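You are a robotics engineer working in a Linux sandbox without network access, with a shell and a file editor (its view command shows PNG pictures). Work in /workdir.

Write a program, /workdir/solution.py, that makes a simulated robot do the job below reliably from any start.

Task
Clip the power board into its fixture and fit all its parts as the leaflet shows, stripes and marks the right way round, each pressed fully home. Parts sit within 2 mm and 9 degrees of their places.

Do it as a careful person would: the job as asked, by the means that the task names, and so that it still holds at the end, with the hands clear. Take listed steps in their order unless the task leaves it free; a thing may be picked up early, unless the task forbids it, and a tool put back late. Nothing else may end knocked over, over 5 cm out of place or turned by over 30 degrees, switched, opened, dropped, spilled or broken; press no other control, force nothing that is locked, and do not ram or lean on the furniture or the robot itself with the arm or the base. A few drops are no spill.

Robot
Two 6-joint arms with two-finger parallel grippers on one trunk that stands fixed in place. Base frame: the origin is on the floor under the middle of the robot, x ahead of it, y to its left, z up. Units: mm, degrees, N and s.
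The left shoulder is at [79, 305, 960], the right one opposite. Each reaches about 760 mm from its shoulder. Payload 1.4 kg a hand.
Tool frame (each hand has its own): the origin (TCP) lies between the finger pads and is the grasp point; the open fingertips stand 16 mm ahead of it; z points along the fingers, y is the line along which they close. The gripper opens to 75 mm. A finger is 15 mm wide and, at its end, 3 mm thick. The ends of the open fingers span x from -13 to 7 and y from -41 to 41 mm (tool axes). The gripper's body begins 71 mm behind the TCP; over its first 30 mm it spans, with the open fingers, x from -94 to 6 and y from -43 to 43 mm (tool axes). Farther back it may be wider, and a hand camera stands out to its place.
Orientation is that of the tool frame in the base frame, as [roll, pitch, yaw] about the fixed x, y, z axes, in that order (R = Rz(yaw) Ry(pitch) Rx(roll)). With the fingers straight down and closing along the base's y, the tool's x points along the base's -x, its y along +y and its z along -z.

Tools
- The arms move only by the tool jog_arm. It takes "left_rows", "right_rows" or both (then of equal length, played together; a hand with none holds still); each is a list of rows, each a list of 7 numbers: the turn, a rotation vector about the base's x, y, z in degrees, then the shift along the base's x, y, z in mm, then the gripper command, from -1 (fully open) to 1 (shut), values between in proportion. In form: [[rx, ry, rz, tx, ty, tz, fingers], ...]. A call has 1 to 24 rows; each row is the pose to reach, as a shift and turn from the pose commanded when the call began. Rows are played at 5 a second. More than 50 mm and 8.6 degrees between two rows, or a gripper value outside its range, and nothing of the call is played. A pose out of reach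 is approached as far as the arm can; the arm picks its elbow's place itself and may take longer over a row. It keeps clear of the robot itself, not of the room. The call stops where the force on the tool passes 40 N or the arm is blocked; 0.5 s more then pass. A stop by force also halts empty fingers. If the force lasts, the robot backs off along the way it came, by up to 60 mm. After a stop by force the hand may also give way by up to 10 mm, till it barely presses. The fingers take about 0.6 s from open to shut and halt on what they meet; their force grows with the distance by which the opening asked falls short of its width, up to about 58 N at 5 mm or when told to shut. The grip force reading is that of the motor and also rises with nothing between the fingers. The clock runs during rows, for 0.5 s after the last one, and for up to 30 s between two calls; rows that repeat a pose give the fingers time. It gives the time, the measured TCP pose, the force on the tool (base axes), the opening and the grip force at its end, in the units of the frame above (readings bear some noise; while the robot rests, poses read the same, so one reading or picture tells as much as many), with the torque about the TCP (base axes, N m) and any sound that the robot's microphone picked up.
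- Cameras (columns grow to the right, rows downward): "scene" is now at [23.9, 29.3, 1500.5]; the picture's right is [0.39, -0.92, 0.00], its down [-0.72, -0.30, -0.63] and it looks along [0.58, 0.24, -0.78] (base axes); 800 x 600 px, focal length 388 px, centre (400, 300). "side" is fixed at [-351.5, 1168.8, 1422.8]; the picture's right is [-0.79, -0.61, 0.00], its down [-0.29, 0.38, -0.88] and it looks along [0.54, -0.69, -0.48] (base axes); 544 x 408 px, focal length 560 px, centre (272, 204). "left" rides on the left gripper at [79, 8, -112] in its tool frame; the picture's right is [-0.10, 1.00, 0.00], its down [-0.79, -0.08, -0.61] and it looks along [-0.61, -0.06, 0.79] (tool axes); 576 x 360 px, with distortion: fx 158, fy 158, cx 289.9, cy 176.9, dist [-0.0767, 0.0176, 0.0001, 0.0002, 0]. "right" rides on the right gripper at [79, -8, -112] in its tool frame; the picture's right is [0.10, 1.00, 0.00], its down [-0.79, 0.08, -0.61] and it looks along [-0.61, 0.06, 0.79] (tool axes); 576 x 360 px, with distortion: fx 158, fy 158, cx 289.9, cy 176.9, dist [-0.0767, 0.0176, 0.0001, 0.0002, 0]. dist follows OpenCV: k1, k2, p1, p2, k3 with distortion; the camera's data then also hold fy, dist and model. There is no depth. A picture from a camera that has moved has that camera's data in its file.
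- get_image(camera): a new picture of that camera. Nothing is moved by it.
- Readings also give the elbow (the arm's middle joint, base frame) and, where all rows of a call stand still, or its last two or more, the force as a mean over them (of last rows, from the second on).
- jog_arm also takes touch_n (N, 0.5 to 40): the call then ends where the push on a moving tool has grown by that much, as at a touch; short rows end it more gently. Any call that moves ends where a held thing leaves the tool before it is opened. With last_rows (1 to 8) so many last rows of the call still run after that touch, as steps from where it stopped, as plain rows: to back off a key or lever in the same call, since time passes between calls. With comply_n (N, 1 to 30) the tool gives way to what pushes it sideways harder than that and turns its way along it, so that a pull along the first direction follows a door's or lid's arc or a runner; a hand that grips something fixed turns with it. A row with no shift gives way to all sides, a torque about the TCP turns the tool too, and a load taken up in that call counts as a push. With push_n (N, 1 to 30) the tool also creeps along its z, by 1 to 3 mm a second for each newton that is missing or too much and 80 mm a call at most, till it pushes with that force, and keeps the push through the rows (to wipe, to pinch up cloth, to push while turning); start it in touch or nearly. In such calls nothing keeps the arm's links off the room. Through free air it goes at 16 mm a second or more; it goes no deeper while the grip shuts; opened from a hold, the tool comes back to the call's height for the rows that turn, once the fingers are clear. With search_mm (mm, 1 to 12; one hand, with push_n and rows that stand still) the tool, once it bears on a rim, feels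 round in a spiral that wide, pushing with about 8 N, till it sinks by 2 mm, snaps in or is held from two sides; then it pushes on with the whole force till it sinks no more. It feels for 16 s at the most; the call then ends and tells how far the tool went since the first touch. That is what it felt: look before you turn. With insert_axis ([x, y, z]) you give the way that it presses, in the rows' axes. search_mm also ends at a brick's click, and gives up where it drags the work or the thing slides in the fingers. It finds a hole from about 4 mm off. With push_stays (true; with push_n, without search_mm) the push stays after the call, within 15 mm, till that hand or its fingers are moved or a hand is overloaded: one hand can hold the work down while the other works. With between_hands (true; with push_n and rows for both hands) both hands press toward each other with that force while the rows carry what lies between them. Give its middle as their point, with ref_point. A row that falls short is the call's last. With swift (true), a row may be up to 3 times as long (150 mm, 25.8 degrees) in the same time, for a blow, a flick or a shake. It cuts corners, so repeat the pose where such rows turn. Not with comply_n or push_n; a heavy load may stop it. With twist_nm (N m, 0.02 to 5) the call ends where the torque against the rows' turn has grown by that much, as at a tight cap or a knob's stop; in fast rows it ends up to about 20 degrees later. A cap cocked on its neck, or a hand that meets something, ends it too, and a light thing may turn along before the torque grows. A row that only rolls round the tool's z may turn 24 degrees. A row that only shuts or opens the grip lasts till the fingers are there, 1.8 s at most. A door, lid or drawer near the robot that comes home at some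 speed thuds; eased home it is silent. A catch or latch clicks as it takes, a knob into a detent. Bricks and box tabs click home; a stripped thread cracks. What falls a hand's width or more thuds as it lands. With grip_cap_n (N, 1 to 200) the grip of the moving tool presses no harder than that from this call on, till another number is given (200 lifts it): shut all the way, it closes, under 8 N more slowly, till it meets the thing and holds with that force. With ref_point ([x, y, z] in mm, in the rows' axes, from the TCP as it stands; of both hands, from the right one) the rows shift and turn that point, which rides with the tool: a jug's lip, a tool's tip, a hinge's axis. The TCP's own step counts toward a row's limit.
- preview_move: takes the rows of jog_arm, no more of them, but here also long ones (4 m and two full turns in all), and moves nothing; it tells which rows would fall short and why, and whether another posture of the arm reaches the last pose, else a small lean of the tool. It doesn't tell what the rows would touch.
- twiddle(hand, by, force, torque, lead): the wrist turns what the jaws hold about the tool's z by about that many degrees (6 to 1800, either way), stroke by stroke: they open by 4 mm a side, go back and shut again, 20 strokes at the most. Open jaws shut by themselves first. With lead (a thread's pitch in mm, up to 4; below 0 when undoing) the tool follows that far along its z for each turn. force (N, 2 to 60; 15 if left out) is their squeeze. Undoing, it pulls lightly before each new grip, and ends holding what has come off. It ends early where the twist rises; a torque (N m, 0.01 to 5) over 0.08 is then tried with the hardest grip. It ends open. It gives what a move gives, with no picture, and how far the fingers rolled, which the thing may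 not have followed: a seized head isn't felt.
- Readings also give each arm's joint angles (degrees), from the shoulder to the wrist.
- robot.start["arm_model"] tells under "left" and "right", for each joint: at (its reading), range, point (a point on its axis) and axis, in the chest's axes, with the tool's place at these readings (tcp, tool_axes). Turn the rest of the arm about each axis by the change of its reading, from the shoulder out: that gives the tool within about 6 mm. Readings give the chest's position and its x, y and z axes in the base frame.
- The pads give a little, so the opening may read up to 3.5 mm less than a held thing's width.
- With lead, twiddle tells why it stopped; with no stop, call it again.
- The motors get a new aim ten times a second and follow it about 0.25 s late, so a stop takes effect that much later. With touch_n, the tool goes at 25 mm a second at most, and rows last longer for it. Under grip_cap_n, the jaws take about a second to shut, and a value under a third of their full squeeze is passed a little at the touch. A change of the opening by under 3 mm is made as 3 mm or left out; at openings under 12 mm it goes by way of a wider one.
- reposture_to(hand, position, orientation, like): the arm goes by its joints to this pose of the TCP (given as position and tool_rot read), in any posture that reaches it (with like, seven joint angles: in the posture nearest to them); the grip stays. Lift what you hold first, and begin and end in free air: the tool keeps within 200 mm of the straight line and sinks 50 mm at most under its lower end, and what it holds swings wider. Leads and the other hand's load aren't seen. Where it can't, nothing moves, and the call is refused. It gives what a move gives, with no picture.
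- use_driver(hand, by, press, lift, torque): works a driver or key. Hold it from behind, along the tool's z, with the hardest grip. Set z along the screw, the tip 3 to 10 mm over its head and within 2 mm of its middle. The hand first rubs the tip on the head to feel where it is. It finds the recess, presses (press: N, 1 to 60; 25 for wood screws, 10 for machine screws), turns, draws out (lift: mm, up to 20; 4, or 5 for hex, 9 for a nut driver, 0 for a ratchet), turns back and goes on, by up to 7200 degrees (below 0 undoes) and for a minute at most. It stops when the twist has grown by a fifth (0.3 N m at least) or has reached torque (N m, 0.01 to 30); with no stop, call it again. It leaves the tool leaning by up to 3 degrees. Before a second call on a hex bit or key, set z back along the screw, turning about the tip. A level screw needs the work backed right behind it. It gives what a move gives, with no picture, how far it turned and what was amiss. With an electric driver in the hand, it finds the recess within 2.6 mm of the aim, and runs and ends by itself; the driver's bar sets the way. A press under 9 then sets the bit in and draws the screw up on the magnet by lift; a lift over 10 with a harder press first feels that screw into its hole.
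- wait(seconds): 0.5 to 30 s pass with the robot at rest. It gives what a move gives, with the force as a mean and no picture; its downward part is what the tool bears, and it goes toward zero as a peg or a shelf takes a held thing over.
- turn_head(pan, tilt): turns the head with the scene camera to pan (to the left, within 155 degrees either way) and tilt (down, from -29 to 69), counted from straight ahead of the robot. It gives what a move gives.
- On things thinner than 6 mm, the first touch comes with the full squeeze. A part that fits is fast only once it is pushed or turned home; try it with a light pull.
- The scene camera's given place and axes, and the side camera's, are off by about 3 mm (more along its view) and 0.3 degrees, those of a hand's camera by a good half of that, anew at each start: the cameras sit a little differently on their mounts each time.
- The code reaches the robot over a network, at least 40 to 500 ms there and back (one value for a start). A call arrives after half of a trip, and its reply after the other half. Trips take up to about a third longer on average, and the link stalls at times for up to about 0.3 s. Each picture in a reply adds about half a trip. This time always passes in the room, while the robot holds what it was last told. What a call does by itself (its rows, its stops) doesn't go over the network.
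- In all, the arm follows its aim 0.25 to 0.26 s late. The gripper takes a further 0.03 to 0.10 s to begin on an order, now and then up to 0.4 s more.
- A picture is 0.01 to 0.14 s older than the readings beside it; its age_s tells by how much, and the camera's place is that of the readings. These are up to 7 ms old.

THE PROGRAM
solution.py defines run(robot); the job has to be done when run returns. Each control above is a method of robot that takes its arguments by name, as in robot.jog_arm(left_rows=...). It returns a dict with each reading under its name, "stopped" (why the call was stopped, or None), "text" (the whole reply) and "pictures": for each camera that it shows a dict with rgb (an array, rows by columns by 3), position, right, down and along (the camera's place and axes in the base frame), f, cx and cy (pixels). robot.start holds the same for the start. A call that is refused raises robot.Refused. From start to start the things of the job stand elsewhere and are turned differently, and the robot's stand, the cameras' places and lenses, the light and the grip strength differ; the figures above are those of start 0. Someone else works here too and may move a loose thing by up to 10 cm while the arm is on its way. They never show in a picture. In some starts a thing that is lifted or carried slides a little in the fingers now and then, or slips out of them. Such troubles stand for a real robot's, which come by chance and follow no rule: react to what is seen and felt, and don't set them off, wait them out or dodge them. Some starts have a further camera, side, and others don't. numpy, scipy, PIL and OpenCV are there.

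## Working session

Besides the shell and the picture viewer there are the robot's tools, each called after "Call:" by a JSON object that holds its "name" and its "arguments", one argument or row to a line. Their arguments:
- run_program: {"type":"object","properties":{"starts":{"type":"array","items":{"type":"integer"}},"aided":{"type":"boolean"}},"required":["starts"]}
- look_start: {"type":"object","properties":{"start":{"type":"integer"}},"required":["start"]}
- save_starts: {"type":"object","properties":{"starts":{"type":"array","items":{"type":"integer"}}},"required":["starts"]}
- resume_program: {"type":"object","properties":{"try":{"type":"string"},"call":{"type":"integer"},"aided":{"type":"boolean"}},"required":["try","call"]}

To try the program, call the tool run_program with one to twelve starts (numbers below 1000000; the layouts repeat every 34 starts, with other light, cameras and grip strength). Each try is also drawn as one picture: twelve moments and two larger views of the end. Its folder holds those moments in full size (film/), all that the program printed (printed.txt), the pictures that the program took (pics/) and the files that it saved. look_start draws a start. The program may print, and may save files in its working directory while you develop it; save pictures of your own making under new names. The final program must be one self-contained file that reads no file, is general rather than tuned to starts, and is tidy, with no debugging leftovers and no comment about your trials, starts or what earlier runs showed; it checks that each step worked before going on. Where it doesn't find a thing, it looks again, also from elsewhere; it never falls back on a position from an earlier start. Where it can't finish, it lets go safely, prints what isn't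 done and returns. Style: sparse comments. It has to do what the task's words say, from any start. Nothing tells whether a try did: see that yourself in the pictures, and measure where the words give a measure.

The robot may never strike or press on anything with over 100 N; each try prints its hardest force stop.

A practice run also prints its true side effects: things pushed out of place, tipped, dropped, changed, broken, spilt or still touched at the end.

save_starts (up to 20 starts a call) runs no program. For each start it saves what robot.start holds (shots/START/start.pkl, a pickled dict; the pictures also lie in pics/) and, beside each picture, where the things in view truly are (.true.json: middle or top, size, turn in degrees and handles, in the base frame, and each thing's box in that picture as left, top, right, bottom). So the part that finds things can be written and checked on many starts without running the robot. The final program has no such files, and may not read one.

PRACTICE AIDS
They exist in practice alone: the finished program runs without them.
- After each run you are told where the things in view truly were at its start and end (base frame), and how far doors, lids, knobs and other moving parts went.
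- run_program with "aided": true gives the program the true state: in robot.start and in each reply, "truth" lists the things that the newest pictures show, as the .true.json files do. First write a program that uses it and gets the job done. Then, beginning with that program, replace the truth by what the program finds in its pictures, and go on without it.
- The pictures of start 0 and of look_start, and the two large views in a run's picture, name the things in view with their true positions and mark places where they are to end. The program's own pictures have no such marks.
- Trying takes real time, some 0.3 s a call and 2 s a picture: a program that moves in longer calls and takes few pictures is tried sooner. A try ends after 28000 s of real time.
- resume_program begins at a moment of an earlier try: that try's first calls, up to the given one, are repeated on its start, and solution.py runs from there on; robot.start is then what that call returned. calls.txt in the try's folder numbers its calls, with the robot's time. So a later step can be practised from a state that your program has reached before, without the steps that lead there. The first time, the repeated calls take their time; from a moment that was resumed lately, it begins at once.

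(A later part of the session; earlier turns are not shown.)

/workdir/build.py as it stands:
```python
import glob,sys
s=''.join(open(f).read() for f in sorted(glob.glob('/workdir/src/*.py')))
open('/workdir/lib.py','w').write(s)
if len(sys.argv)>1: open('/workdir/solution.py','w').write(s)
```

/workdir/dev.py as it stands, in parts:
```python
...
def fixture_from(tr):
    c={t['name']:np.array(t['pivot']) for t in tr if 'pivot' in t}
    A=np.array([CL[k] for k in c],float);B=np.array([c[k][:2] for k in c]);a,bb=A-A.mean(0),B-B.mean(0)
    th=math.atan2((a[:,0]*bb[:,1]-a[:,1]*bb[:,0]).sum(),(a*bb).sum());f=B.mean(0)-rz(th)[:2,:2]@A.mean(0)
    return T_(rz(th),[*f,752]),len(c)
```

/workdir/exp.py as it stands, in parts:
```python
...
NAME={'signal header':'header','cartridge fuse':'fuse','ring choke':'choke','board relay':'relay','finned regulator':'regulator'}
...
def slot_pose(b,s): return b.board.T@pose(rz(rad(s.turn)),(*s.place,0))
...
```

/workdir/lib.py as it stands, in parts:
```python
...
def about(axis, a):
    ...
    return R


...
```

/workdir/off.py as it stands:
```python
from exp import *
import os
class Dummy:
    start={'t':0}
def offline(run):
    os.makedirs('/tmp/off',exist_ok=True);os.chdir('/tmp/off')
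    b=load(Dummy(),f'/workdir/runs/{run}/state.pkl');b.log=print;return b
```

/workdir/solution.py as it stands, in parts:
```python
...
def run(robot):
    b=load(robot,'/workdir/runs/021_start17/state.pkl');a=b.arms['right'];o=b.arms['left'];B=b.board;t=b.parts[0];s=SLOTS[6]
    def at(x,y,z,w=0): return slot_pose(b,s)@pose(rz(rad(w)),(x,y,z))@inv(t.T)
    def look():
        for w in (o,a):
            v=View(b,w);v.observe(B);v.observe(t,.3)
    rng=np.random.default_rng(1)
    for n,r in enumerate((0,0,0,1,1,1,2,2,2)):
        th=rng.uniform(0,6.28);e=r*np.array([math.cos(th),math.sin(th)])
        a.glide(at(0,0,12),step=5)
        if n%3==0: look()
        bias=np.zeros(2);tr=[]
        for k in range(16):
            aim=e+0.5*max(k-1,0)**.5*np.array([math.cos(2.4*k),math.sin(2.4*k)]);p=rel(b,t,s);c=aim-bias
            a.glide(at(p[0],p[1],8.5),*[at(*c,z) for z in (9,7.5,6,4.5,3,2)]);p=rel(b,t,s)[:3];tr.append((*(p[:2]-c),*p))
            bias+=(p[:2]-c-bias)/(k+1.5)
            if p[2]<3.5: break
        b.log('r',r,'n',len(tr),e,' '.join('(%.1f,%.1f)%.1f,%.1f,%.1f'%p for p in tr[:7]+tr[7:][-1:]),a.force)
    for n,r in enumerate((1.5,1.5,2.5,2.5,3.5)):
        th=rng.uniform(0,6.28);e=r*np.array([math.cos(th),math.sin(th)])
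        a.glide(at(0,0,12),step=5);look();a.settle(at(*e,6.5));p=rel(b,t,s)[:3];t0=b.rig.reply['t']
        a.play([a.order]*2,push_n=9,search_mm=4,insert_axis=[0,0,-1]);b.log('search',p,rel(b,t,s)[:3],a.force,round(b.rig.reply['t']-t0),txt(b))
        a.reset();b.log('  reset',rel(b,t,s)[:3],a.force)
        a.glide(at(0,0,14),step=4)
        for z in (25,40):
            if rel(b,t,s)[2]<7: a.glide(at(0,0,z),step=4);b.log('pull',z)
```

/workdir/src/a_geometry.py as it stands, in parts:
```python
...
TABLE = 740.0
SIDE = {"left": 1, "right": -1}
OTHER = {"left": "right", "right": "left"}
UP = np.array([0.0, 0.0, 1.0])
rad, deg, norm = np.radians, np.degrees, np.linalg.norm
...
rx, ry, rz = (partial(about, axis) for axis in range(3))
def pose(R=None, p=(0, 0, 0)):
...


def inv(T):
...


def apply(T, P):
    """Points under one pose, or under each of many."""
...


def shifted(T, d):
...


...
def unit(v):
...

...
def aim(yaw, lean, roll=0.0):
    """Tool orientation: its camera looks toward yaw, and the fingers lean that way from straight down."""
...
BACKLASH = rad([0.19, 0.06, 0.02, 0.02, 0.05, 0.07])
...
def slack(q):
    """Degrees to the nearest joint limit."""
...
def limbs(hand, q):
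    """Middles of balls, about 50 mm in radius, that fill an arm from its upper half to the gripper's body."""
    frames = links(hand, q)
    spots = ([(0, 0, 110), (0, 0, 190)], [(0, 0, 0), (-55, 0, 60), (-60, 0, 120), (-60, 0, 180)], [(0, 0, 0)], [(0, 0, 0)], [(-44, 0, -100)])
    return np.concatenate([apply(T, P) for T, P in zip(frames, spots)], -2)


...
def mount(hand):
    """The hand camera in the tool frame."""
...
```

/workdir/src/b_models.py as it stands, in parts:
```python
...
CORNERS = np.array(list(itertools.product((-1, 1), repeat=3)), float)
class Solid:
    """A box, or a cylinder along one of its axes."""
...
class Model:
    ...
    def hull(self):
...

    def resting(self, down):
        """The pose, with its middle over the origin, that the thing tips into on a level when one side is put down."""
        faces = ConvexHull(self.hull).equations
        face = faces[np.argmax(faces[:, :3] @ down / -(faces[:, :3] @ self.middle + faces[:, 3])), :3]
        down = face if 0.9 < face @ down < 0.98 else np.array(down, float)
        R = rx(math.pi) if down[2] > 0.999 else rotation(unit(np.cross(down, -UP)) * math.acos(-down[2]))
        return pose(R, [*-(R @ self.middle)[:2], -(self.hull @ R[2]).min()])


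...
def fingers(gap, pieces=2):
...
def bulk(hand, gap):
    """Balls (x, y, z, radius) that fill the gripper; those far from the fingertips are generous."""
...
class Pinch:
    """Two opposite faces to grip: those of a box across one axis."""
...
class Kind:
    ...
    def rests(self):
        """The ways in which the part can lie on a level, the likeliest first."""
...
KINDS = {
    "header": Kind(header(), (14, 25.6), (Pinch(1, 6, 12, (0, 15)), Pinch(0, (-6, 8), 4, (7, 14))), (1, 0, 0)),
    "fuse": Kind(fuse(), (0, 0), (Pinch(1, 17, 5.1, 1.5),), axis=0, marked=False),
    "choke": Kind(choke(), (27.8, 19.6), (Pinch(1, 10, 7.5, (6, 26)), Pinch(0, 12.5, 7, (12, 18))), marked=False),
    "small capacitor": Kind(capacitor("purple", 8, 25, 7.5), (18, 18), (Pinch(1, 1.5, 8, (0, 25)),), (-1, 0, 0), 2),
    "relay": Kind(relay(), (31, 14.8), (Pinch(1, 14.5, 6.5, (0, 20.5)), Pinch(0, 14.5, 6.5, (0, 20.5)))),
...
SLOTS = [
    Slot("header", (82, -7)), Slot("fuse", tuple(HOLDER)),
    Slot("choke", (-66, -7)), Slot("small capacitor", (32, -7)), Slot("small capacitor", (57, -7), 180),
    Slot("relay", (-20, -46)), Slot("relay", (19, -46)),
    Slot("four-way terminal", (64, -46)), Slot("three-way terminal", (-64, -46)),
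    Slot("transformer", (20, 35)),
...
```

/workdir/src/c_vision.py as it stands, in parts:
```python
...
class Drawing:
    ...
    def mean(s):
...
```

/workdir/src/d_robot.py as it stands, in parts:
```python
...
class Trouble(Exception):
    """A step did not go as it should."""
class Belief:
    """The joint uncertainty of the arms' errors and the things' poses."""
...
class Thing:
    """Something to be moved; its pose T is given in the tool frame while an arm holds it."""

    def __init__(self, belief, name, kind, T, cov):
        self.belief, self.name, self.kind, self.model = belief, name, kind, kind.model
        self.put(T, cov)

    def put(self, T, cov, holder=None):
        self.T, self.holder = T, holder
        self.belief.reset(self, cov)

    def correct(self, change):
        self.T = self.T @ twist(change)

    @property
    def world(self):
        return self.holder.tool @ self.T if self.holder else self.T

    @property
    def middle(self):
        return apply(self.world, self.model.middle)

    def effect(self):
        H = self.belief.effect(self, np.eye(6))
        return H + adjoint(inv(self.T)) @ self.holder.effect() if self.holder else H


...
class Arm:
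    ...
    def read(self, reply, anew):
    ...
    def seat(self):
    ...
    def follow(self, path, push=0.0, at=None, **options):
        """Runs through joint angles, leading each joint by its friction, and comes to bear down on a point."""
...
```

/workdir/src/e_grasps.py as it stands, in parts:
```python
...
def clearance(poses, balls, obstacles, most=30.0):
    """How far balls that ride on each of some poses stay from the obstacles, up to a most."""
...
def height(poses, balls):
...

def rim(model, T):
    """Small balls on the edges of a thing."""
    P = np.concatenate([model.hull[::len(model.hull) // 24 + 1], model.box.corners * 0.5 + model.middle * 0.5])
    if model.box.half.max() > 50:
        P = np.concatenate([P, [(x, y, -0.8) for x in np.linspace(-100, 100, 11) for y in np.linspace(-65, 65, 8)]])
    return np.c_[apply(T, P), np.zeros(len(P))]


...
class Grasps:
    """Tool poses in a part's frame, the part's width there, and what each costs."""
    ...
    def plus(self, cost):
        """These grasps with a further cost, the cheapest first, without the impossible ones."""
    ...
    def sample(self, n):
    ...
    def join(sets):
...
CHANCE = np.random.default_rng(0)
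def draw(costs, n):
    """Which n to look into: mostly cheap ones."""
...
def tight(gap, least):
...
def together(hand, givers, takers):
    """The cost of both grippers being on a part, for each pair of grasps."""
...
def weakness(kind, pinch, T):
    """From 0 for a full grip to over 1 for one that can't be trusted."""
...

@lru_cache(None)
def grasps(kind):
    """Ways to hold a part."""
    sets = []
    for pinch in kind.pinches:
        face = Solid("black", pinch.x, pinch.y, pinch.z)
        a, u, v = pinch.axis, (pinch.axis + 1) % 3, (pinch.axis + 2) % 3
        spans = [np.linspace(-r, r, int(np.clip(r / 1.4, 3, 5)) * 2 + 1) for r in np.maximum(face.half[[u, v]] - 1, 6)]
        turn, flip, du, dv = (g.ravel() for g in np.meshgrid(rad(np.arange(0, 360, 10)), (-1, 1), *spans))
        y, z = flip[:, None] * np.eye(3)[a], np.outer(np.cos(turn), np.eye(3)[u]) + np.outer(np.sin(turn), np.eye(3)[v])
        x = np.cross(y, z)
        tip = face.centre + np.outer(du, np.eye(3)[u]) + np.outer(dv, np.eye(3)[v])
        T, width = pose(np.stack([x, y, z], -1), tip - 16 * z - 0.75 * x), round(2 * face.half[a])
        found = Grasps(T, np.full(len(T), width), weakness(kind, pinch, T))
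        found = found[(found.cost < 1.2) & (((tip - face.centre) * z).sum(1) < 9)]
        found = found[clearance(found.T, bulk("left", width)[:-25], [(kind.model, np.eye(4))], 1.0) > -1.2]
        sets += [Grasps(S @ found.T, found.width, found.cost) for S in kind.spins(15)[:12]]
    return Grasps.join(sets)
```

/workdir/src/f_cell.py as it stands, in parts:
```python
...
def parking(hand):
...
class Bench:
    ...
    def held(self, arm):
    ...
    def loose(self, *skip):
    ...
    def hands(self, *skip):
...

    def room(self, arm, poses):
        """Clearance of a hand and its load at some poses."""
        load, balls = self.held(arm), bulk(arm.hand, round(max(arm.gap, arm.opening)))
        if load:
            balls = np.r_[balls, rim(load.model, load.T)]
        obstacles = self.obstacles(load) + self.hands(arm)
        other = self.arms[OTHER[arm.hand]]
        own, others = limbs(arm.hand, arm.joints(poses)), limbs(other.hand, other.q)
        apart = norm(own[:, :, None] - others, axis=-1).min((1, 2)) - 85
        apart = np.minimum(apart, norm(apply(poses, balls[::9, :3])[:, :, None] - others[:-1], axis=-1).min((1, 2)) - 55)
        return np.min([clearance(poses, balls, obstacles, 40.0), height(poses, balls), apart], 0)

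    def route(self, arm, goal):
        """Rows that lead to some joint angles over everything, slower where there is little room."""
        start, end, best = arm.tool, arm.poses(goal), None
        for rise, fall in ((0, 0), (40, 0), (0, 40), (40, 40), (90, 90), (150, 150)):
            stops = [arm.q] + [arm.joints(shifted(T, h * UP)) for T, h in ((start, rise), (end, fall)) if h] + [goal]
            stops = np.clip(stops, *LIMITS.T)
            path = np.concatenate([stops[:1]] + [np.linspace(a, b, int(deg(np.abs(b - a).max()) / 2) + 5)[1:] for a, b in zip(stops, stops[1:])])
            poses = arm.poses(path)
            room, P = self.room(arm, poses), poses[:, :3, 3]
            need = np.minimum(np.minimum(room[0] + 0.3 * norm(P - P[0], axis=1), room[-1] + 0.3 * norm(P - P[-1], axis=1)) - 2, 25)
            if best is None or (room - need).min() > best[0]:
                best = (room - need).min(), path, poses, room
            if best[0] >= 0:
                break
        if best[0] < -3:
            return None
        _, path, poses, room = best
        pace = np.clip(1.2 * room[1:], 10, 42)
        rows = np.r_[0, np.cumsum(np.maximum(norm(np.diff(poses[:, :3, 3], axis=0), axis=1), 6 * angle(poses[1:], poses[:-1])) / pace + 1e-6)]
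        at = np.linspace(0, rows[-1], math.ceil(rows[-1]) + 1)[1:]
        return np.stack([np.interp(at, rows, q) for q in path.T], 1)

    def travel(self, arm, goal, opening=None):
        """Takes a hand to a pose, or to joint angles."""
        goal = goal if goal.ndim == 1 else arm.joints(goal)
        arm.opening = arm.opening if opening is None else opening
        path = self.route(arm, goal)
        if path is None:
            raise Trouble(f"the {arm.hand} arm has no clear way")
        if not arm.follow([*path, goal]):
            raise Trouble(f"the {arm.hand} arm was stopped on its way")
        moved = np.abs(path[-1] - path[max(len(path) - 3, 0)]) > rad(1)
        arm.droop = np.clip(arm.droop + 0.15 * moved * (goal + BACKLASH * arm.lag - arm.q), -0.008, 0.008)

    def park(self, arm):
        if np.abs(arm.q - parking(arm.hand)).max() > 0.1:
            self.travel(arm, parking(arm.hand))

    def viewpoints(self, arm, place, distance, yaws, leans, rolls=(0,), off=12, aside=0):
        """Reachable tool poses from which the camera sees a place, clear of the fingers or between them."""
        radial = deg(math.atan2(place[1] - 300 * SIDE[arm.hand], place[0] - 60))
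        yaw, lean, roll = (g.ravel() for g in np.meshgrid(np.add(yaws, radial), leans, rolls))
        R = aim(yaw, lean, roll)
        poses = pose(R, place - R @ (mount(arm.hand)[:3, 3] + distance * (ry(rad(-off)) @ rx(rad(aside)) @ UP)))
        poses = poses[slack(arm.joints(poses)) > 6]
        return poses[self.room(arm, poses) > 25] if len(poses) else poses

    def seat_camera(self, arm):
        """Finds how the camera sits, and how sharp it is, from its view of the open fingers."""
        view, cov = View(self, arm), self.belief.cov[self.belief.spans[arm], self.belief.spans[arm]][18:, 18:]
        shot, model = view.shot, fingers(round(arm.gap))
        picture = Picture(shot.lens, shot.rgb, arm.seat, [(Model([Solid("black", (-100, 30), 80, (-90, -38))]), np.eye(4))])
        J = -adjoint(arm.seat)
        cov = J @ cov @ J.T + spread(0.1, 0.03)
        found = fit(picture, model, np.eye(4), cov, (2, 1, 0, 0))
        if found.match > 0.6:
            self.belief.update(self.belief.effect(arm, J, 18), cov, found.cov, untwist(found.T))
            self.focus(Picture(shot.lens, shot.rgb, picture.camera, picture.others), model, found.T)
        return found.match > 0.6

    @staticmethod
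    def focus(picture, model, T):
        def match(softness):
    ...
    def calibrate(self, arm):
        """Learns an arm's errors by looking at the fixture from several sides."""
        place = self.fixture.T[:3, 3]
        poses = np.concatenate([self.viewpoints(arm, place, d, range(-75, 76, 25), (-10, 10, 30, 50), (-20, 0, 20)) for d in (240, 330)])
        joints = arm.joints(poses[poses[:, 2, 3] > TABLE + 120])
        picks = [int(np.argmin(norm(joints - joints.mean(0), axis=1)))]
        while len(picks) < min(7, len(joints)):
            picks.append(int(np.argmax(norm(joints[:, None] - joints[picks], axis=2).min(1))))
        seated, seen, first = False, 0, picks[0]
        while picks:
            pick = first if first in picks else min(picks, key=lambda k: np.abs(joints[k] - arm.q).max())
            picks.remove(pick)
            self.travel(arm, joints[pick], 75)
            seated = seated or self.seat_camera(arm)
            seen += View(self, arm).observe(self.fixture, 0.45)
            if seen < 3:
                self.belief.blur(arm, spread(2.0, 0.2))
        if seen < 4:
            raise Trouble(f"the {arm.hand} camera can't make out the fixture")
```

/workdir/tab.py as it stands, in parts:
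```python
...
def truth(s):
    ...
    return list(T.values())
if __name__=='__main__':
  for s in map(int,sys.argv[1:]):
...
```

```bash
cd /workdir && python - <<'EOF'
s=open('src/b_models.py').read()
a=s.index('    def resting(self');b=s.index('        R = rx(math.pi) if down[2]')
s=s[:a]+'''    def resting(self, down):
        """The pose on a level with one side down and the middle over the origin."""
'''+s[b:]
s=s.replace("Pinch(0, (-6, 8), 4, (7, 14))), (1, 0, 0)),","Pinch(0, (-6, 8), 4, (7, 14))), (0.94, 0, -0.342)),")
open('src/b_models.py','w').write(s)

s=open('src/f_cell.py').read()
a=s.index('    def room(self');b=s.index('    def route(self')
s=s[:a]+'''    def room(self, arm, poses, alone=False):
        """Clearance of a hand and its load at some poses; alone, the other arm doesn't count."""
        load, balls, other = self.held(arm), bulk(arm.hand, round(max(arm.gap, arm.opening))), self.arms[OTHER[arm.hand]]
        if load:
            balls = np.r_[balls, rim(load.model, load.T)]
        obstacles = self.obstacles(load) + ([] if alone else self.hands(arm))
        room = np.minimum(clearance(poses, balls, obstacles, 40.0), height(poses, balls))
        return room if alone else np.minimum(room, apart(arm.hand, arm.joints(poses), other.q))

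'''+s[b:]
a=s.index('    def travel(self');b=s.index('    def seat_camera')
s=s[:a]+'''    def travel(self, arm, goal, opening=None):
        """Takes a hand to a pose, or to joint angles; the other arm makes way if it has to."""
        goal, other = goal if goal.ndim == 1 else arm.joints(goal), self.arms[OTHER[arm.hand]]
        arm.opening = arm.opening if opening is None else opening
        for last in (False, True):
            path = self.route(arm, goal)
            if path is not None and arm.follow([*path, goal]):
                moved = np.abs(path[-1] - path[max(len(path) - 3, 0)]) > rad(1)
                arm.droop = np.clip(arm.droop + 0.15 * moved * (goal + BACKLASH * arm.lag - arm.q), -0.008, 0.008)
                return
            if last or self.held(other) or np.abs(goal - parking(arm.hand)).max() < 0.01:
                break
            self.park(other)
        raise Trouble(f"the {arm.hand} arm has no clear way")

    def park(self, arm):
        if np.abs(arm.q - parking(arm.hand)).max() > 0.1:
            self.travel(arm, parking(arm.hand))

    def make_way(self, arm, place):
        """Parks the other arm if it is near a place."""
        other = self.arms[OTHER[arm.hand]]
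        if norm((np.r_[limbs(other.hand, other.q), [other.tip]] - place)[:, :2], axis=1).min() < 190:
            self.park(other)

    def viewpoints(self, arm, place, distances, yaws, leans, rolls=(0,), offs=(12,), asides=(0,)):
        """Reachable tool poses from which the camera sees a place, clear of its own fingers."""
        radial = deg(math.atan2(place[1] - 300 * SIDE[arm.hand], place[0] - 60))
        distance, yaw, lean, roll, off, aside = (g.ravel() for g in np.meshgrid(distances, np.add(yaws, radial), leans, rolls, offs, asides))
        R, sight = aim(yaw, lean, roll), distance[:, None] * (ry(rad(-off)) @ rx(rad(aside)) @ UP)
        poses = pose(R, place - (R @ (mount(arm.hand)[:3, 3] + sight)[..., None])[..., 0])
        return poses[(slack(arm.joints(poses)) > 6) & (height(poses, bulk(arm.hand, 75)) > 25)]

    def vantages(self, arm, thing, others=()):
        """Poses for a good look at a thing that adds to the looks from some other cameras, and what each costs."""
        place, T, size = thing.middle, thing.world, max(norm(thing.model.box.half) / 50, 1)
        poses = self.viewpoints(arm, place, np.array((120, 160, 210, 270)) * size ** 0.5, range(-90, 91, 30), range(-10, 56, 13),
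                                offs=(0, 20), asides=(-35, 0, 35))
        cameras = apply(poses, arm.seat[:3, 3])
        far = norm(place - cameras, axis=1)
        sight = (place - cameras) / far[:, None]
        cost = far / 110 / size + 0.3 * np.abs(arm.joints(poses) - arm.q).max(1) + np.maximum(sight[:, 2] + 0.5, 0) * 3
        cost += 0.6 * np.maximum(sight @ T[:3, 2] + 0.4, 0) + sum(2 * (sight @ unit(place - other)) ** 2 for other in others)
        spots = apply(T, thing.model.middle + CORNERS * thing.model.box.half * 0.6)
        lines = spots[:, None] + (cameras[:, None, None] - spots[:, None]) * np.geomspace(0.06, 0.9, 9)[:, None]
        blockers = self.loose(thing, self.board) + self.furniture + (self.hands(arm) if thing.holder else [])
        hidden = clearance(pose(None, lines.reshape(-1, 3)), np.array([(0, 0, 0, 1.0)]), blockers, 1.0) < 0
        cost += 3 * hidden.reshape(lines.shape[:3]).any(2).mean(1)
        return poses[np.argsort(cost)], np.sort(cost)

    def face(self, arm, thing, others=()):
        """Takes a hand's camera to a good look at a thing; tells whether there is one."""
        poses, busy = self.vantages(arm, thing, others)[0][:150], thing.holder is not None
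        for T in poses[self.room(arm, poses, not busy) > 24][:12] if len(poses) else []:
            if not busy or self.route(arm, arm.joints(T)) is not None:
                self.travel(arm, T)
                return True
        return False

'''+s[b:]
s=s.replace('''        poses = np.concatenate([self.viewpoints(arm, place, d, range(-75, 76, 25), (-10, 10, 30, 50), (-20, 0, 20)) for d in (240, 330)])
        joints = arm.joints(poses[poses[:, 2, 3] > TABLE + 120])''','''        poses = self.viewpoints(arm, place, (240, 330), range(-75, 76, 25), (-10, 10, 30, 50), (-20, 0, 20))
        joints = arm.joints(poses[(poses[:, 2, 3] > TABLE + 120) & (self.room(arm, poses, True) > 25)])''')
open('src/f_cell.py','w').write(s)

s=open('src/e_grasps.py').read()
s=s.replace('''def rim(model''','''def apart(hand, q, other):
    """Room between the arms' links, at joint angles of one and of the other."""
    gaps = norm(limbs(hand, q)[..., None, :] - limbs(OTHER[hand], other)[..., None, :, :], axis=-1) - 85
    gaps[..., -2:, -2:] = np.inf
    return gaps.min((-1, -2))


def rim(model''')
open('src/e_grasps.py','w').write(s)
s=open('src/a_geometry.py').read()
s=s.replace("[(0, 0, 0)], [(0, 0, 0)], [(-44, 0, -100)])","[(0, 0, 0)], [(0, 0, 0)],\n             [(-44, 0, -90), (0, 0, -10)])")
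s=s.replace("that fill an arm from its upper half to the gripper's body.","that fill an arm from its upper half on; the last two are the hand.")
open('src/a_geometry.py','w').write(s)
EOF
cat > src/g_plan.py <<'EOF'


# ---------------------------------------------------------------- choosing grasps

HANDING = 1.0
TURNS = Rotation.random(1500, random_state=0).as_matrix()


def back(T, distance):
    return T @ pose(None, (0, 0, -distance))


class Planner(Bench):
    def reach(self, arm, part, G, places, spare):
        """What it costs to have each grasp on a part at the best of some places, and which place that is."""
        cost, where = np.full(len(G), np.inf), np.zeros(len(G), int)
        down = np.einsum("pk,gkc->pgc", places[:, 2, :3], G.T[:, :3, 1:3])
        p, g = np.nonzero((np.abs(down[..., 0]) < 0.45) & (down[..., 1] < -0.3))
        p, g = np.array([p, g])[:, draw(G.cost[g], 20000)]
        W = places[p] @ G.T[g]
        free = np.minimum(slack(arm.joints(W)), slack(arm.joints(shifted(W, 25 * UP))) + 2)
        own = np.where(free > 1, 2.5 / np.maximum(free, 1), np.inf) + 3 * down[p, g, 0] ** 2
        for width in np.unique(G.width):
            balls = bulk(arm.hand, width + spare)
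            which = np.flatnonzero(G.width[g] == width)
            own[which] += 0.3 * tight(height(W[which], balls), 0.3)
            order = which[draw(own[which] + G.cost[g[which]], len(which))]
            own[order[800:]], which = np.inf, order[:800][np.isfinite(own[order[:800]])]
            own[which] += tight(clearance(W[which], balls, self.obstacles(part), 8.0), 0.7)
        order = np.argsort(-own)
        cost[g[order]], where[g[order]] = own[order], p[order]
        return cost, where

    def fitting(self, arm, part, goal, G):
        return self.reach(arm, part, G, goal @ part.kind.alike, 6)

    def onward(self, arm, part, goal, G, depth):
        """The grasps that lead to a goal with no more than so many hand-overs, with the cost of the rest."""
        direct = G.plus(self.fitting(arm, part, goal, G)[0])
        if not depth or not len(G):
            return direct
        takers = self.onward(self.arms[OTHER[arm.hand]], part, goal, grasps(part.kind), depth - 1).sample(110)
        some = G.sample(110)
        handed = some.plus(HANDING + (together(arm.hand, some, takers) + takers.cost).min(1, initial=np.inf))
        return Grasps.join([direct, handed]).plus(0)

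    def picks(self, arm, part):
        G = grasps(part.kind)
        return G.plus(self.reach(arm, part, G, part.T[None], 13)[0])

    def first_grasp(self, part, goal):
        """The hand and the grasp with which a part is best taken up on its way to a goal."""
        picks, best = {arm: self.picks(arm, part) for arm in self.arms.values()}, (np.inf, None, None)
        for depth, enough in enumerate((2.0, 4.5, 0)):
            for arm, G in picks.items():
                G = self.onward(arm, part, goal, G, depth)
                if len(G) and G.cost[0] < best[0]:
                    best = G.cost[0], arm, G[:1]
            if best[0] < enough:
                break
        return best

    def next_grasp(self, part, goal):
        """How the other hand is to take a part over: the cost, its grasp, and the giver's pose."""
        giver, mine, best = part.holder, part.grasp, (np.inf, None, None)
        taker, G = self.arms[OTHER[giver.hand]], grasps(part.kind)
        for depth in (0, 1):
            some = G.sample(2000) if depth else self.onward(taker, part, goal, G, 0)
            some = some.plus(HANDING + together(giver.hand, mine, some)[0])
            some = self.onward(taker, part, goal, some, 1) if depth else some
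            for k in np.r_[0, draw(some.cost, 10)][:len(some)]:
                meeting = self.meeting(part, some[[k]]) if some.cost[k] < best[0] else None
                if meeting is not None:
                    best = some.cost[k], some[[k]], meeting
                    break
            if best[0] < 4:
                break
        return best

    def meeting(self, part, grasp):
        """A pose for the hand that holds a part, at which the other one can get a grasp on it."""
        giver, taker = part.holder, self.arms[OTHER[part.holder.hand]]
        spots = np.array(list(itertools.product((300, 370, 440), (-110, 0, 110), (TABLE + 100, TABLE + 150))))
        places = pose(TURNS, spots[:, None]).reshape(-1, 4, 4) @ pose(None, -part.model.middle)
        A, B = places @ inv(part.T), places @ grasp.T[0]
        free = np.minimum(slack(giver.joints(A)), slack(taker.joints(B)))
        over = np.abs(apply(inv(self.fixture.T), places[:, :3, 3])[:, :2]) < (130, 95)
        cost = 15 / np.maximum(free, 1e-3) + A[:, 2, 2] + B[:, 2, 2] + places[:, 2, 3] / 250 + 0.3 * over.all(1)
        best = np.argsort(cost)[:min(150, (free > 8).sum())]
        A, B = A[best], B[best]
        ok = apart(giver.hand, giver.joints(A), taker.joints(B)) > 15
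        for arm, T, gap in ((giver, A, part.grasp.width[0]), (taker, B, grasp.width[0] + 16)):
            for poses in (T, back(T, 55)):
                balls = bulk(arm.hand, gap)
                ok &= (slack(arm.joints(poses)) > 5) & (height(poses, balls) > 28)
                ok &= clearance(poses, balls, self.obstacles(part)) > 26
        return A[ok][0] if ok.any() else None
EOF
python - <<'EOF'
s=open('/workdir/src/d_robot.py').read()
s=s.replace('''        self.put(T, cov)

''','''        self.width, self.looks = 0, []
        self.put(T, cov)

''',1)
s=s.replace('''    def effect(self):
        H = self.belief.effect(self, np.eye(6))''','''    @property
    def grasp(self):
        return Grasps(inv(self.T)[None], np.array([self.width]), np.zeros(1))

    def effect(self):
        H = self.belief.effect(self, np.eye(6))''')
open('/workdir/src/d_robot.py','w').write(s)
EOF
cd /workdir; python build.py; cat tab.py | head -20; cat > t21.py <<'EOF'
from off import *
from tab import truth
import sys
def world(s):
    b=offline('021_start17');b.__class__=type('P',(Dev,Planner),{})
    b.belief=Belief()
    for a in b.arms.values(): a.errors[:]=0;a.q=parking(a.hand);a.strain=np.zeros(6)
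    os.chdir('/workdir');tr=truth(s);F,n=fixture_from(tr);b.fixture.T=F;b.board.T=F.copy();b.parts=[]
    rng=np.random.default_rng(s)
    for t in tr:
        n=NAME.get(t['name'],t['name'])
        if n in KINDS:
            k=KINDS[n];c=t['centre']
            if (np.abs(apply(inv(F),c))[:2]<(130,90)).all(): continue
            T=pose(rz(rng.uniform(0,6.28)),(c[0],c[1],740))@k.rests[0]
            b.parts.append(Thing(b.belief,n,k,T,np.eye(6)))
    return b
if __name__=='__main__':
  for s in map(int,sys.argv[1:]):
    b=world(s);print('start',s,b.fixture.T[:2,3]);done=[]
    for sl in SLOTS:
        goal=slot_pose(b,sl)@pose(None,(0,0,19*(sl.kind=='fuse')))
        p=next((p for p in b.parts if p.name==sl.kind and p not in done),None)
        if p is None: b.parts.append(Thing(b.belief,sl.kind,KINDS[sl.kind],goal,np.eye(6)));done.append(b.parts[-1]);continue
        t0=time.time();c,a,G=b.first_grasp(p,goal);r=[int(norm(p.T[:2,3]-(60,y))) for y in (300,-300)];out=f'{sl.kind[:10]:10s} {r} {c:.1f}'
        for k in range(3):
            if a is None: break
            p.put(inv(G.T[0]),np.eye(6),a);p.width=G.width[0];out+=f' {a.hand[0]}{p.width}'
            d=b.fitting(a,p,goal,p.grasp)[0][0]
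            if d<1.8: out+=f' fit {d:.1f}';break
            c,G,A=b.next_grasp(p,goal)
            if d<c: out+=f' fit {d:.1f}';break
            if G is None: out+=' STUCK';break
            out+=f' >({c:.1f},{deg(math.acos((p.T@G.T[0])[2,2])):.0f},{A[2,3]:.0f})';a=b.arms[OTHER[a.hand]]
        print(' ',out,f'{time.time()-t0:.1f}s');p.put(goal,np.eye(6));done.append(p)
EOF
OMP_NUM_THREADS=1 python t21.py 17 8
```

```text
import json,glob,sys,pickle
def truth(s):
    T={}
    for c in ['scene','left','right','side']:
        try: d=json.load(open(f'shots/{s}/pics/000_{c}.true.json'))
        except: continue
        for t in d['things']:
            T.setdefault((t['name'],tuple(t.get('centre',t.get('top',[])))),t)
    return list(T.values())
if __name__=='__main__':
  for s in map(int,sys.argv[1:]):
    d=pickle.load(open(f'shots/{s}/start.pkl','rb'))
    print('==',s,list(d['pictures']),d['chest position'],d['head pan, tilt'],d['pictures']['scene']['f'],d['pictures']['scene']['rgb'].shape,d['pictures']['scene']['position'], d['pictures']['left']['f'],d['pictures']['left']['rgb'].shape)
    for t in sorted(truth(s),key=lambda t:t['name']):
        print('  ',t['name'],{k:v for k,v in t.items() if k not in('name','box')})
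start 17 [450.18 -44.23]
  header     [699, 563] 4.4 r24 >(2.7,116,902) l14 fit 0.2 0.4s
  fuse       [569, 221] 1.0 r10 fit 0.4 0.1s
  choke      [266, 591] 0.4 l15 fit 0.1 0.7s
  small capa [730, 197] 1.5 r16 fit 0.2 0.2s
  small capa [671, 185] 3.1 r16 >(3.3,90,842) l16 fit 0.6 0.7s
  relay      [793, 514] 0.4 r13 fit 0.1 0.3s
  relay      [699, 471] 0.5 r13 fit 0.2 0.2s
  four-way t [648, 399] 1.9 r40 >(1.5,90,850) l14 fit 0.2 1.9s
  three-way  [396, 420] 2.0 l30 >(1.5,90,849) r14 fit 0.1 2.4s
  transforme [639, 220] 0.4 r34 fit 0.2 0.8s
  regulator  [905, 563] 2.3 r34 >(1.6,90,845) l34 fit 0.2 2.0s
  large capa [409, 352] 1.7 r25 >(1.4,96,890) l25 fit 0.1 2.1s
  large capa [281, 504] 1.9 r25 >(1.5,130,835) l25 fit 0.1 1.5s
start 8 [464.74 233.51]
  header     [445, 528] 1.3 l24 fit 0.4 0.1s
  fuse       [345, 435] 0.9 l10 fit 0.3 0.1s
  choke      [199, 592] 0.4 l15 fit 0.1 0.3s
  small capa [648, 635] 4.1 r16 >(2.3,80,842) l16 fit 0.1 0.6s
  relay      [589, 754] 3.0 l13 >(2.7,114,846) r29 >(1.4,129,843) l13 fit 0.1 3.1s
  four-way t [530, 599] 2.0 r40 >(1.4,136,898) l14 fit 0.2 1.3s
  three-way  [530, 1042] 3.7 l30 >(2.8,71,846) r14 >(2.1,144,892) l30 fit 0.8 2.4s
  transforme [521, 767] 0.3 l42 fit 0.1 0.2s
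  regulator  [728, 729] inf 0.0s
  large capa [246, 635] 2.4 l25 >(1.8,96,848) r25 fit 0.3 0.6s
  large capa [252, 696] 3.3 l25 >(2.8,110,843) r25 >(1.3,140,894) l25 fit 0.1 2.5s
```

```bash
cd /workdir && (OMP_NUM_THREADS=1 python t21.py $(seq 0 16) > o1.txt 2>&1 & OMP_NUM_THREADS=1 python t21.py $(seq 17 33) > o2.txt 2>&1; wait); cat o1.txt o2.txt | awk '/start/{s=$2} /inf|STUCK|Error/{print s,$0}'; cat o1.txt o2.txt | grep -c fit; cat o1.txt o2.txt | awk '{n=gsub(/>/,">"); c[n]++} END{for(k in c) print k,c[k]}'; cat o1.txt o2.txt | awk -F']' '/\[.*,/{split($2,a," "); if (a[1]>4.5 && a[1]!="inf") print}' | head -30
```

```text
0   header     [603, 663] inf 0.2s
0   small capa [715, 649] inf 0.4s
0   regulator  [624, 768] inf 0.6s
2   small capa [722, 676] inf 0.0s
3   four-way t [788, 549] inf 0.0s
6   small capa [615, 497] inf 0.2s
7   relay      [840, 566] inf 1.4s
8   small capa [648, 635] inf 1.4s
8   regulator  [728, 729] inf 0.0s
10   transforme [769, 613] inf 2.2s
12   header     [796, 667] inf 0.0s
12   transforme [639, 693] inf 3.4s
13   header     [799, 360] inf 0.1s
13   small capa [763, 244] inf 0.1s
14   four-way t [474, 376] inf 0.1s
16   header     [717, 459] inf 0.1s
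16   four-way t [553, 264] inf 0.2s
19   relay      [766, 266] inf 1.4s
21   relay      [851, 546] inf 1.2s
21   four-way t [820, 631] inf 0.0s
21   transforme [860, 711] inf 1.3s
22   small capa [664, 633] inf 0.7s
22   relay      [735, 619] inf 1.0s
23   header     [524, 428] inf 0.1s
23   transforme [676, 653] inf 3.5s
24   transforme [872, 552] inf 0.8s
29   small capa [577, 442] inf 0.1s
29   relay      [682, 590] inf 2.5s
30   header     [704, 665] inf 0.0s
30   fuse       [744, 455] inf 0.9s
30   transforme [785, 682] inf 1.8s
31   fuse       [631, 455] inf 0.0s
32   relay      [647, 617] inf 2.5s
33   header     [607, 645] inf 0.8s
33   small capa [792, 623] inf 0.7s
350
0 210
1 191
2 18
  header     [411, 443] 5.8 l24 >(3.9,109,845) r14 >(1.9,127,842) l24 fit 0.3 0.6s
  large capa [649, 685] 5.0 l25 >(3.0,87,851) r25 fit 0.4 0.8s
  header     [692, 416] 4.8 l24 >(3.9,144,894) r14 >(1.8,124,891) l24 fit 0.2 0.7s
  large capa [161, 535] 5.0 r25 >(2.1,114,845) l25 fit 0.1 3.0s
  small capa [636, 732] 6.0 l16 >(3.7,90,840) r16 >(1.6,97,841) l16 fit 0.2 1.0s
```

```bash
cd /workdir && cat > t22.py <<'EOF'
from t21 import *
rows=[]
for s in map(int,sys.argv[1:]):
    b=world(s)
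    for p in b.parts:
        r=[int(norm(p.T[:2,3]-(60,y))) for y in (300,-300)];T0=p.T.copy();c=apply(T0,p.model.middle);ok=''
        for yaw in range(0,180,15):
            p.T=pose(rz(rad(yaw)),(c[0],c[1],740))@p.kind.rests[0]
            best=min((G.cost[0] for G in (b.picks(a,p) for a,d in zip(b.arms.values(),r) if d<740) if len(G)),default=np.inf)
            ok+='#' if best<1.5 else '+' if best<9 else '.'
        p.T=T0
        near=min(q.model.distance(apply(inv(q.T),p.model.hull@p.T[:3,:3].T+p.T[:3,3])).min() for q in b.parts+[b.fixture] if q is not p)
        if '.' in ok: print(s,p.name[:10],r,ok,'near',int(near),flush=True)
EOF
(OMP_NUM_THREADS=1 timeout 560 python t22.py 0 2 3 6 8 12 13 > o1.txt 2>&1 & OMP_NUM_THREADS=1 timeout 560 python t22.py 14 16 21 23 29 30 31 > o2.txt 2>&1; wait); cat o1.txt o2.txt
```

```text
0 header [603, 663] #####+.##### near 69
0 small capa [715, 649] #####+...++# near 120
0 regulator [624, 768] ..#######... near 69
0 fuse [480, 684] ###+..+##### near 0
2 small capa [722, 676] ####.......+ near 113
3 four-way t [788, 549] ..########## near 47
6 small capa [615, 497] #+.........+ near -5
8 header [445, 528] ...########+ near 0
8 three-way  [530, 1042] ###.######## near 275
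8 regulator [728, 729] ............ near 77
12 header [796, 667] ####.......# near 38
12 three-way  [553, 724] .#########+. near 41
12 regulator [732, 660] ....#######. near 41
12 fuse [896, 602] ####+..+#### near 200
13 header [799, 360] .....+#+.... near -4
13 small capa [763, 244] .....+#+.... near -5
13 four-way t [1019, 583] #########... near 182
14 four-way t [474, 376] ####.....### near 0
14 regulator [743, 548] ..########## near 67
21 transforme [860, 711] ###...###... near 37
21 four-way t [820, 631] ...+#####+.. near 37
23 header [524, 428] .....+#+.... near -4
29 small capa [577, 442] .+#########+ near 8
29 regulator [764, 514] .########### near 43
30 header [704, 665] ####......+. near 64
30 small capa [636, 732] #++....++### near 108
30 transforme [785, 682] ####.#####.# near 64
31 header [850, 616] ####.....### near 108
31 large capa [678, 686] ######.##### near 103
31 regulator [734, 591] ...########. near 98
31 fuse [631, 455] .....+##+... near -5
```

```bash
cd /workdir && python - <<'EOF'
s=open('src/e_grasps.py').read()
a=s.index('@lru_cache(None)\ndef grasps')
s=s[:a]+'''@lru_cache(None)
def grasps(kind, rough=False):
    """Ways to hold a part; the rough ones, end to end, only serve to move it on the table."""
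    sets, box = [], kind.model.box
    ends = Pinch(2 if kind.axis is None else kind.axis, *zip(box.centre - box.half, box.centre + box.half))
    for pinch in [ends] if rough else kind.pinches:
        face = Solid("black", pinch.x, pinch.y, pinch.z)
        a, u, v = pinch.axis, (pinch.axis + 1) % 3, (pinch.axis + 2) % 3
        n = 12000 if kind.axis is None else 60000
        turn, flip = CHANCE.uniform(0, 2 * math.pi, n), CHANCE.choice((-1, 1), n)
        y, z = flip[:, None] * np.eye(3)[a], np.outer(np.cos(turn), np.eye(3)[u]) + np.outer(np.sin(turn), np.eye(3)[v])
        x = np.cross(y, z)
        tip = face.centre + CHANCE.uniform(-1, 1, (n, 3)) * np.maximum(face.half, 7) * (np.arange(3) != a)
        T, width = pose(np.stack([x, y, z], -1), tip - 16 * z - 0.75 * x), round(2 * face.half[a])
        cost = np.concatenate([weakness(kind, pinch, some) for some in np.array_split(T, n // 3000)])
        found = Grasps(T, np.full(n, width), cost + rough)[(cost < 1.3) & (((tip - face.centre) * z).sum(1) < 9)]
        found = found[np.concatenate([clearance(some, bulk("left", width), [(kind.model, np.eye(4))], 1.0) > -1.2
                                      for some in np.array_split(found.T, n // 3000)])]
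        if kind.axis is not None:
            found.T = pose(about(kind.axis, CHANCE.uniform(0, math.pi, len(found)))) @ found.T
        sets.append(found)
    return Grasps.join(sets)
'''
open('src/e_grasps.py','w').write(s)
s=open('src/g_plan.py').read()
a=s.index('    def picks(');b=s.index('    def next_grasp')
s=s[:a]+'''    def picks(self, arm, part):
        G = grasps(part.kind)
        return G.plus(self.reach(arm, part, G, part.T[None], 13)[0])

    def rough_picks(self, arm, part):
        """Grasps that need not be square to a part: the fingers turn it as they shut."""
        sets = []
        for turn in (-28, -14, 0, 14, 28):
            twisted = pose(None, part.middle) @ pose(rz(rad(turn))) @ pose(None, -part.middle) @ part.T
            for G in (grasps(part.kind), grasps(part.kind, True)):
                G = G.plus(self.reach(arm, part, G, twisted[None], 13 + abs(turn) // 3)[0] + abs(turn) / 20)[:40]
                sets.append(Grasps(inv(part.T) @ twisted @ G.T, G.width, G.cost))
        return Grasps.join(sets).plus(0)

    def first_grasp(self, part, goal):
        """The cost, the hand and the grasp with which a part is best taken up on its way to a goal."""
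        picks, best = {arm: self.picks(arm, part) for arm in self.arms.values()}, (np.inf, None, None)
        for depth, enough in enumerate((2.0, 3.5, 0) if part is not self.board else (0,)):
            for arm, G in picks.items():
                G = self.onward(arm, part, goal, G, depth)
                if len(G) and G.cost[0] < best[0]:
                    best = G.cost[0], arm, G[:1]
            if best[0] < enough:
                break
        return best

'''+s[b:]
open('src/g_plan.py','w').write(s)
s=open('t22.py').read()
s=s.replace("b.picks(a,p) for","b.rough_picks(a,p) for").replace("    for p in b.parts:\n","    for p in b.parts:\n        if not len(b.picks(b.arms['left' if p.T[1,3]>0 else 'right'],p))<300: continue\n").replace("range(0,180,15)","range(0,180,20)").replace("if '.' in ok: ","").replace("'#' if best<1.5 else '+' if best<9 else '.'","str(int(best)) if best<9 else '.'")
open('t22.py','w').write(s)
EOF
python build.py;(OMP_NUM_THREADS=1 timeout 560 python t22.py 0 2 8 12 13 > o1.txt 2>&1 & OMP_NUM_THREADS=1 timeout 560 python t22.py 14 21 23 30 31 > o2.txt 2>&1; wait); cat o1.txt o2.txt
```

```text
0 header [603, 663] 000010000 near 69
0 small capa [715, 649] 000011110 near 120
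0 regulator [624, 768] 110000011 near 69
0 fuse [480, 684] 011111100 near 0
2 small capa [722, 676] 000221122 near 113
2 small capa [749, 560] 000000000 near 127
2 four-way t [577, 596] 000000000 near 29
8 small capa [648, 635] 000001000 near 77
8 four-way t [530, 599] 000000000 near 21
8 regulator [728, 729] ..2.2.... near 77
8 fuse [345, 435] 000000000 near 91
12 header [796, 667] 000123.20 near 38
12 small capa [606, 464] 000000000 near 8
12 transforme [639, 693] 000000000 near 53
12 three-way  [553, 724] 100000001 near 41
12 regulator [732, 660] 111100001 near 41
12 fuse [896, 602] 111111111 near 200
13 header [799, 360] 234200243 near -4
13 small capa [763, 244] 2332112.3 near -5
13 relay [744, 197] 000000000 near -3
13 four-way t [1019, 583] 000000011 near 182
13 large capa [790, 501] 000000000 near 11
13 fuse [867, 567] 111011111 near 56
14 header [575, 559] 000000000 near 37
14 relay [357, 313] 000000000 near 42
14 four-way t [474, 376] 000111100 near 0
21 small capa [453, 399] 000000000 near 44
21 small capa [719, 556] 000000000 near 87
21 transforme [860, 711] 001210011 near 37
21 four-way t [820, 631] 111000011 near 37
21 fuse [524, 442] 000000001 near 1
23 header [524, 428] 234211244 near -4
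23 transforme [676, 653] 000000000 near 106
23 fuse [389, 640] 000000000 near 48
30 header [704, 665] 000123210 near 64
30 small capa [636, 732] 001111100 near 108
30 transforme [785, 682] 000100000 near 64
30 fuse [744, 455] 000000000 near 126
31 header [850, 616] 000122100 near 108
31 small capa [889, 522] 000000000 near 138
31 large capa [678, 686] 000011001 near 103
31 regulator [734, 591] 111000000 near 98
31 fuse [631, 455] 212211253 near -5
```

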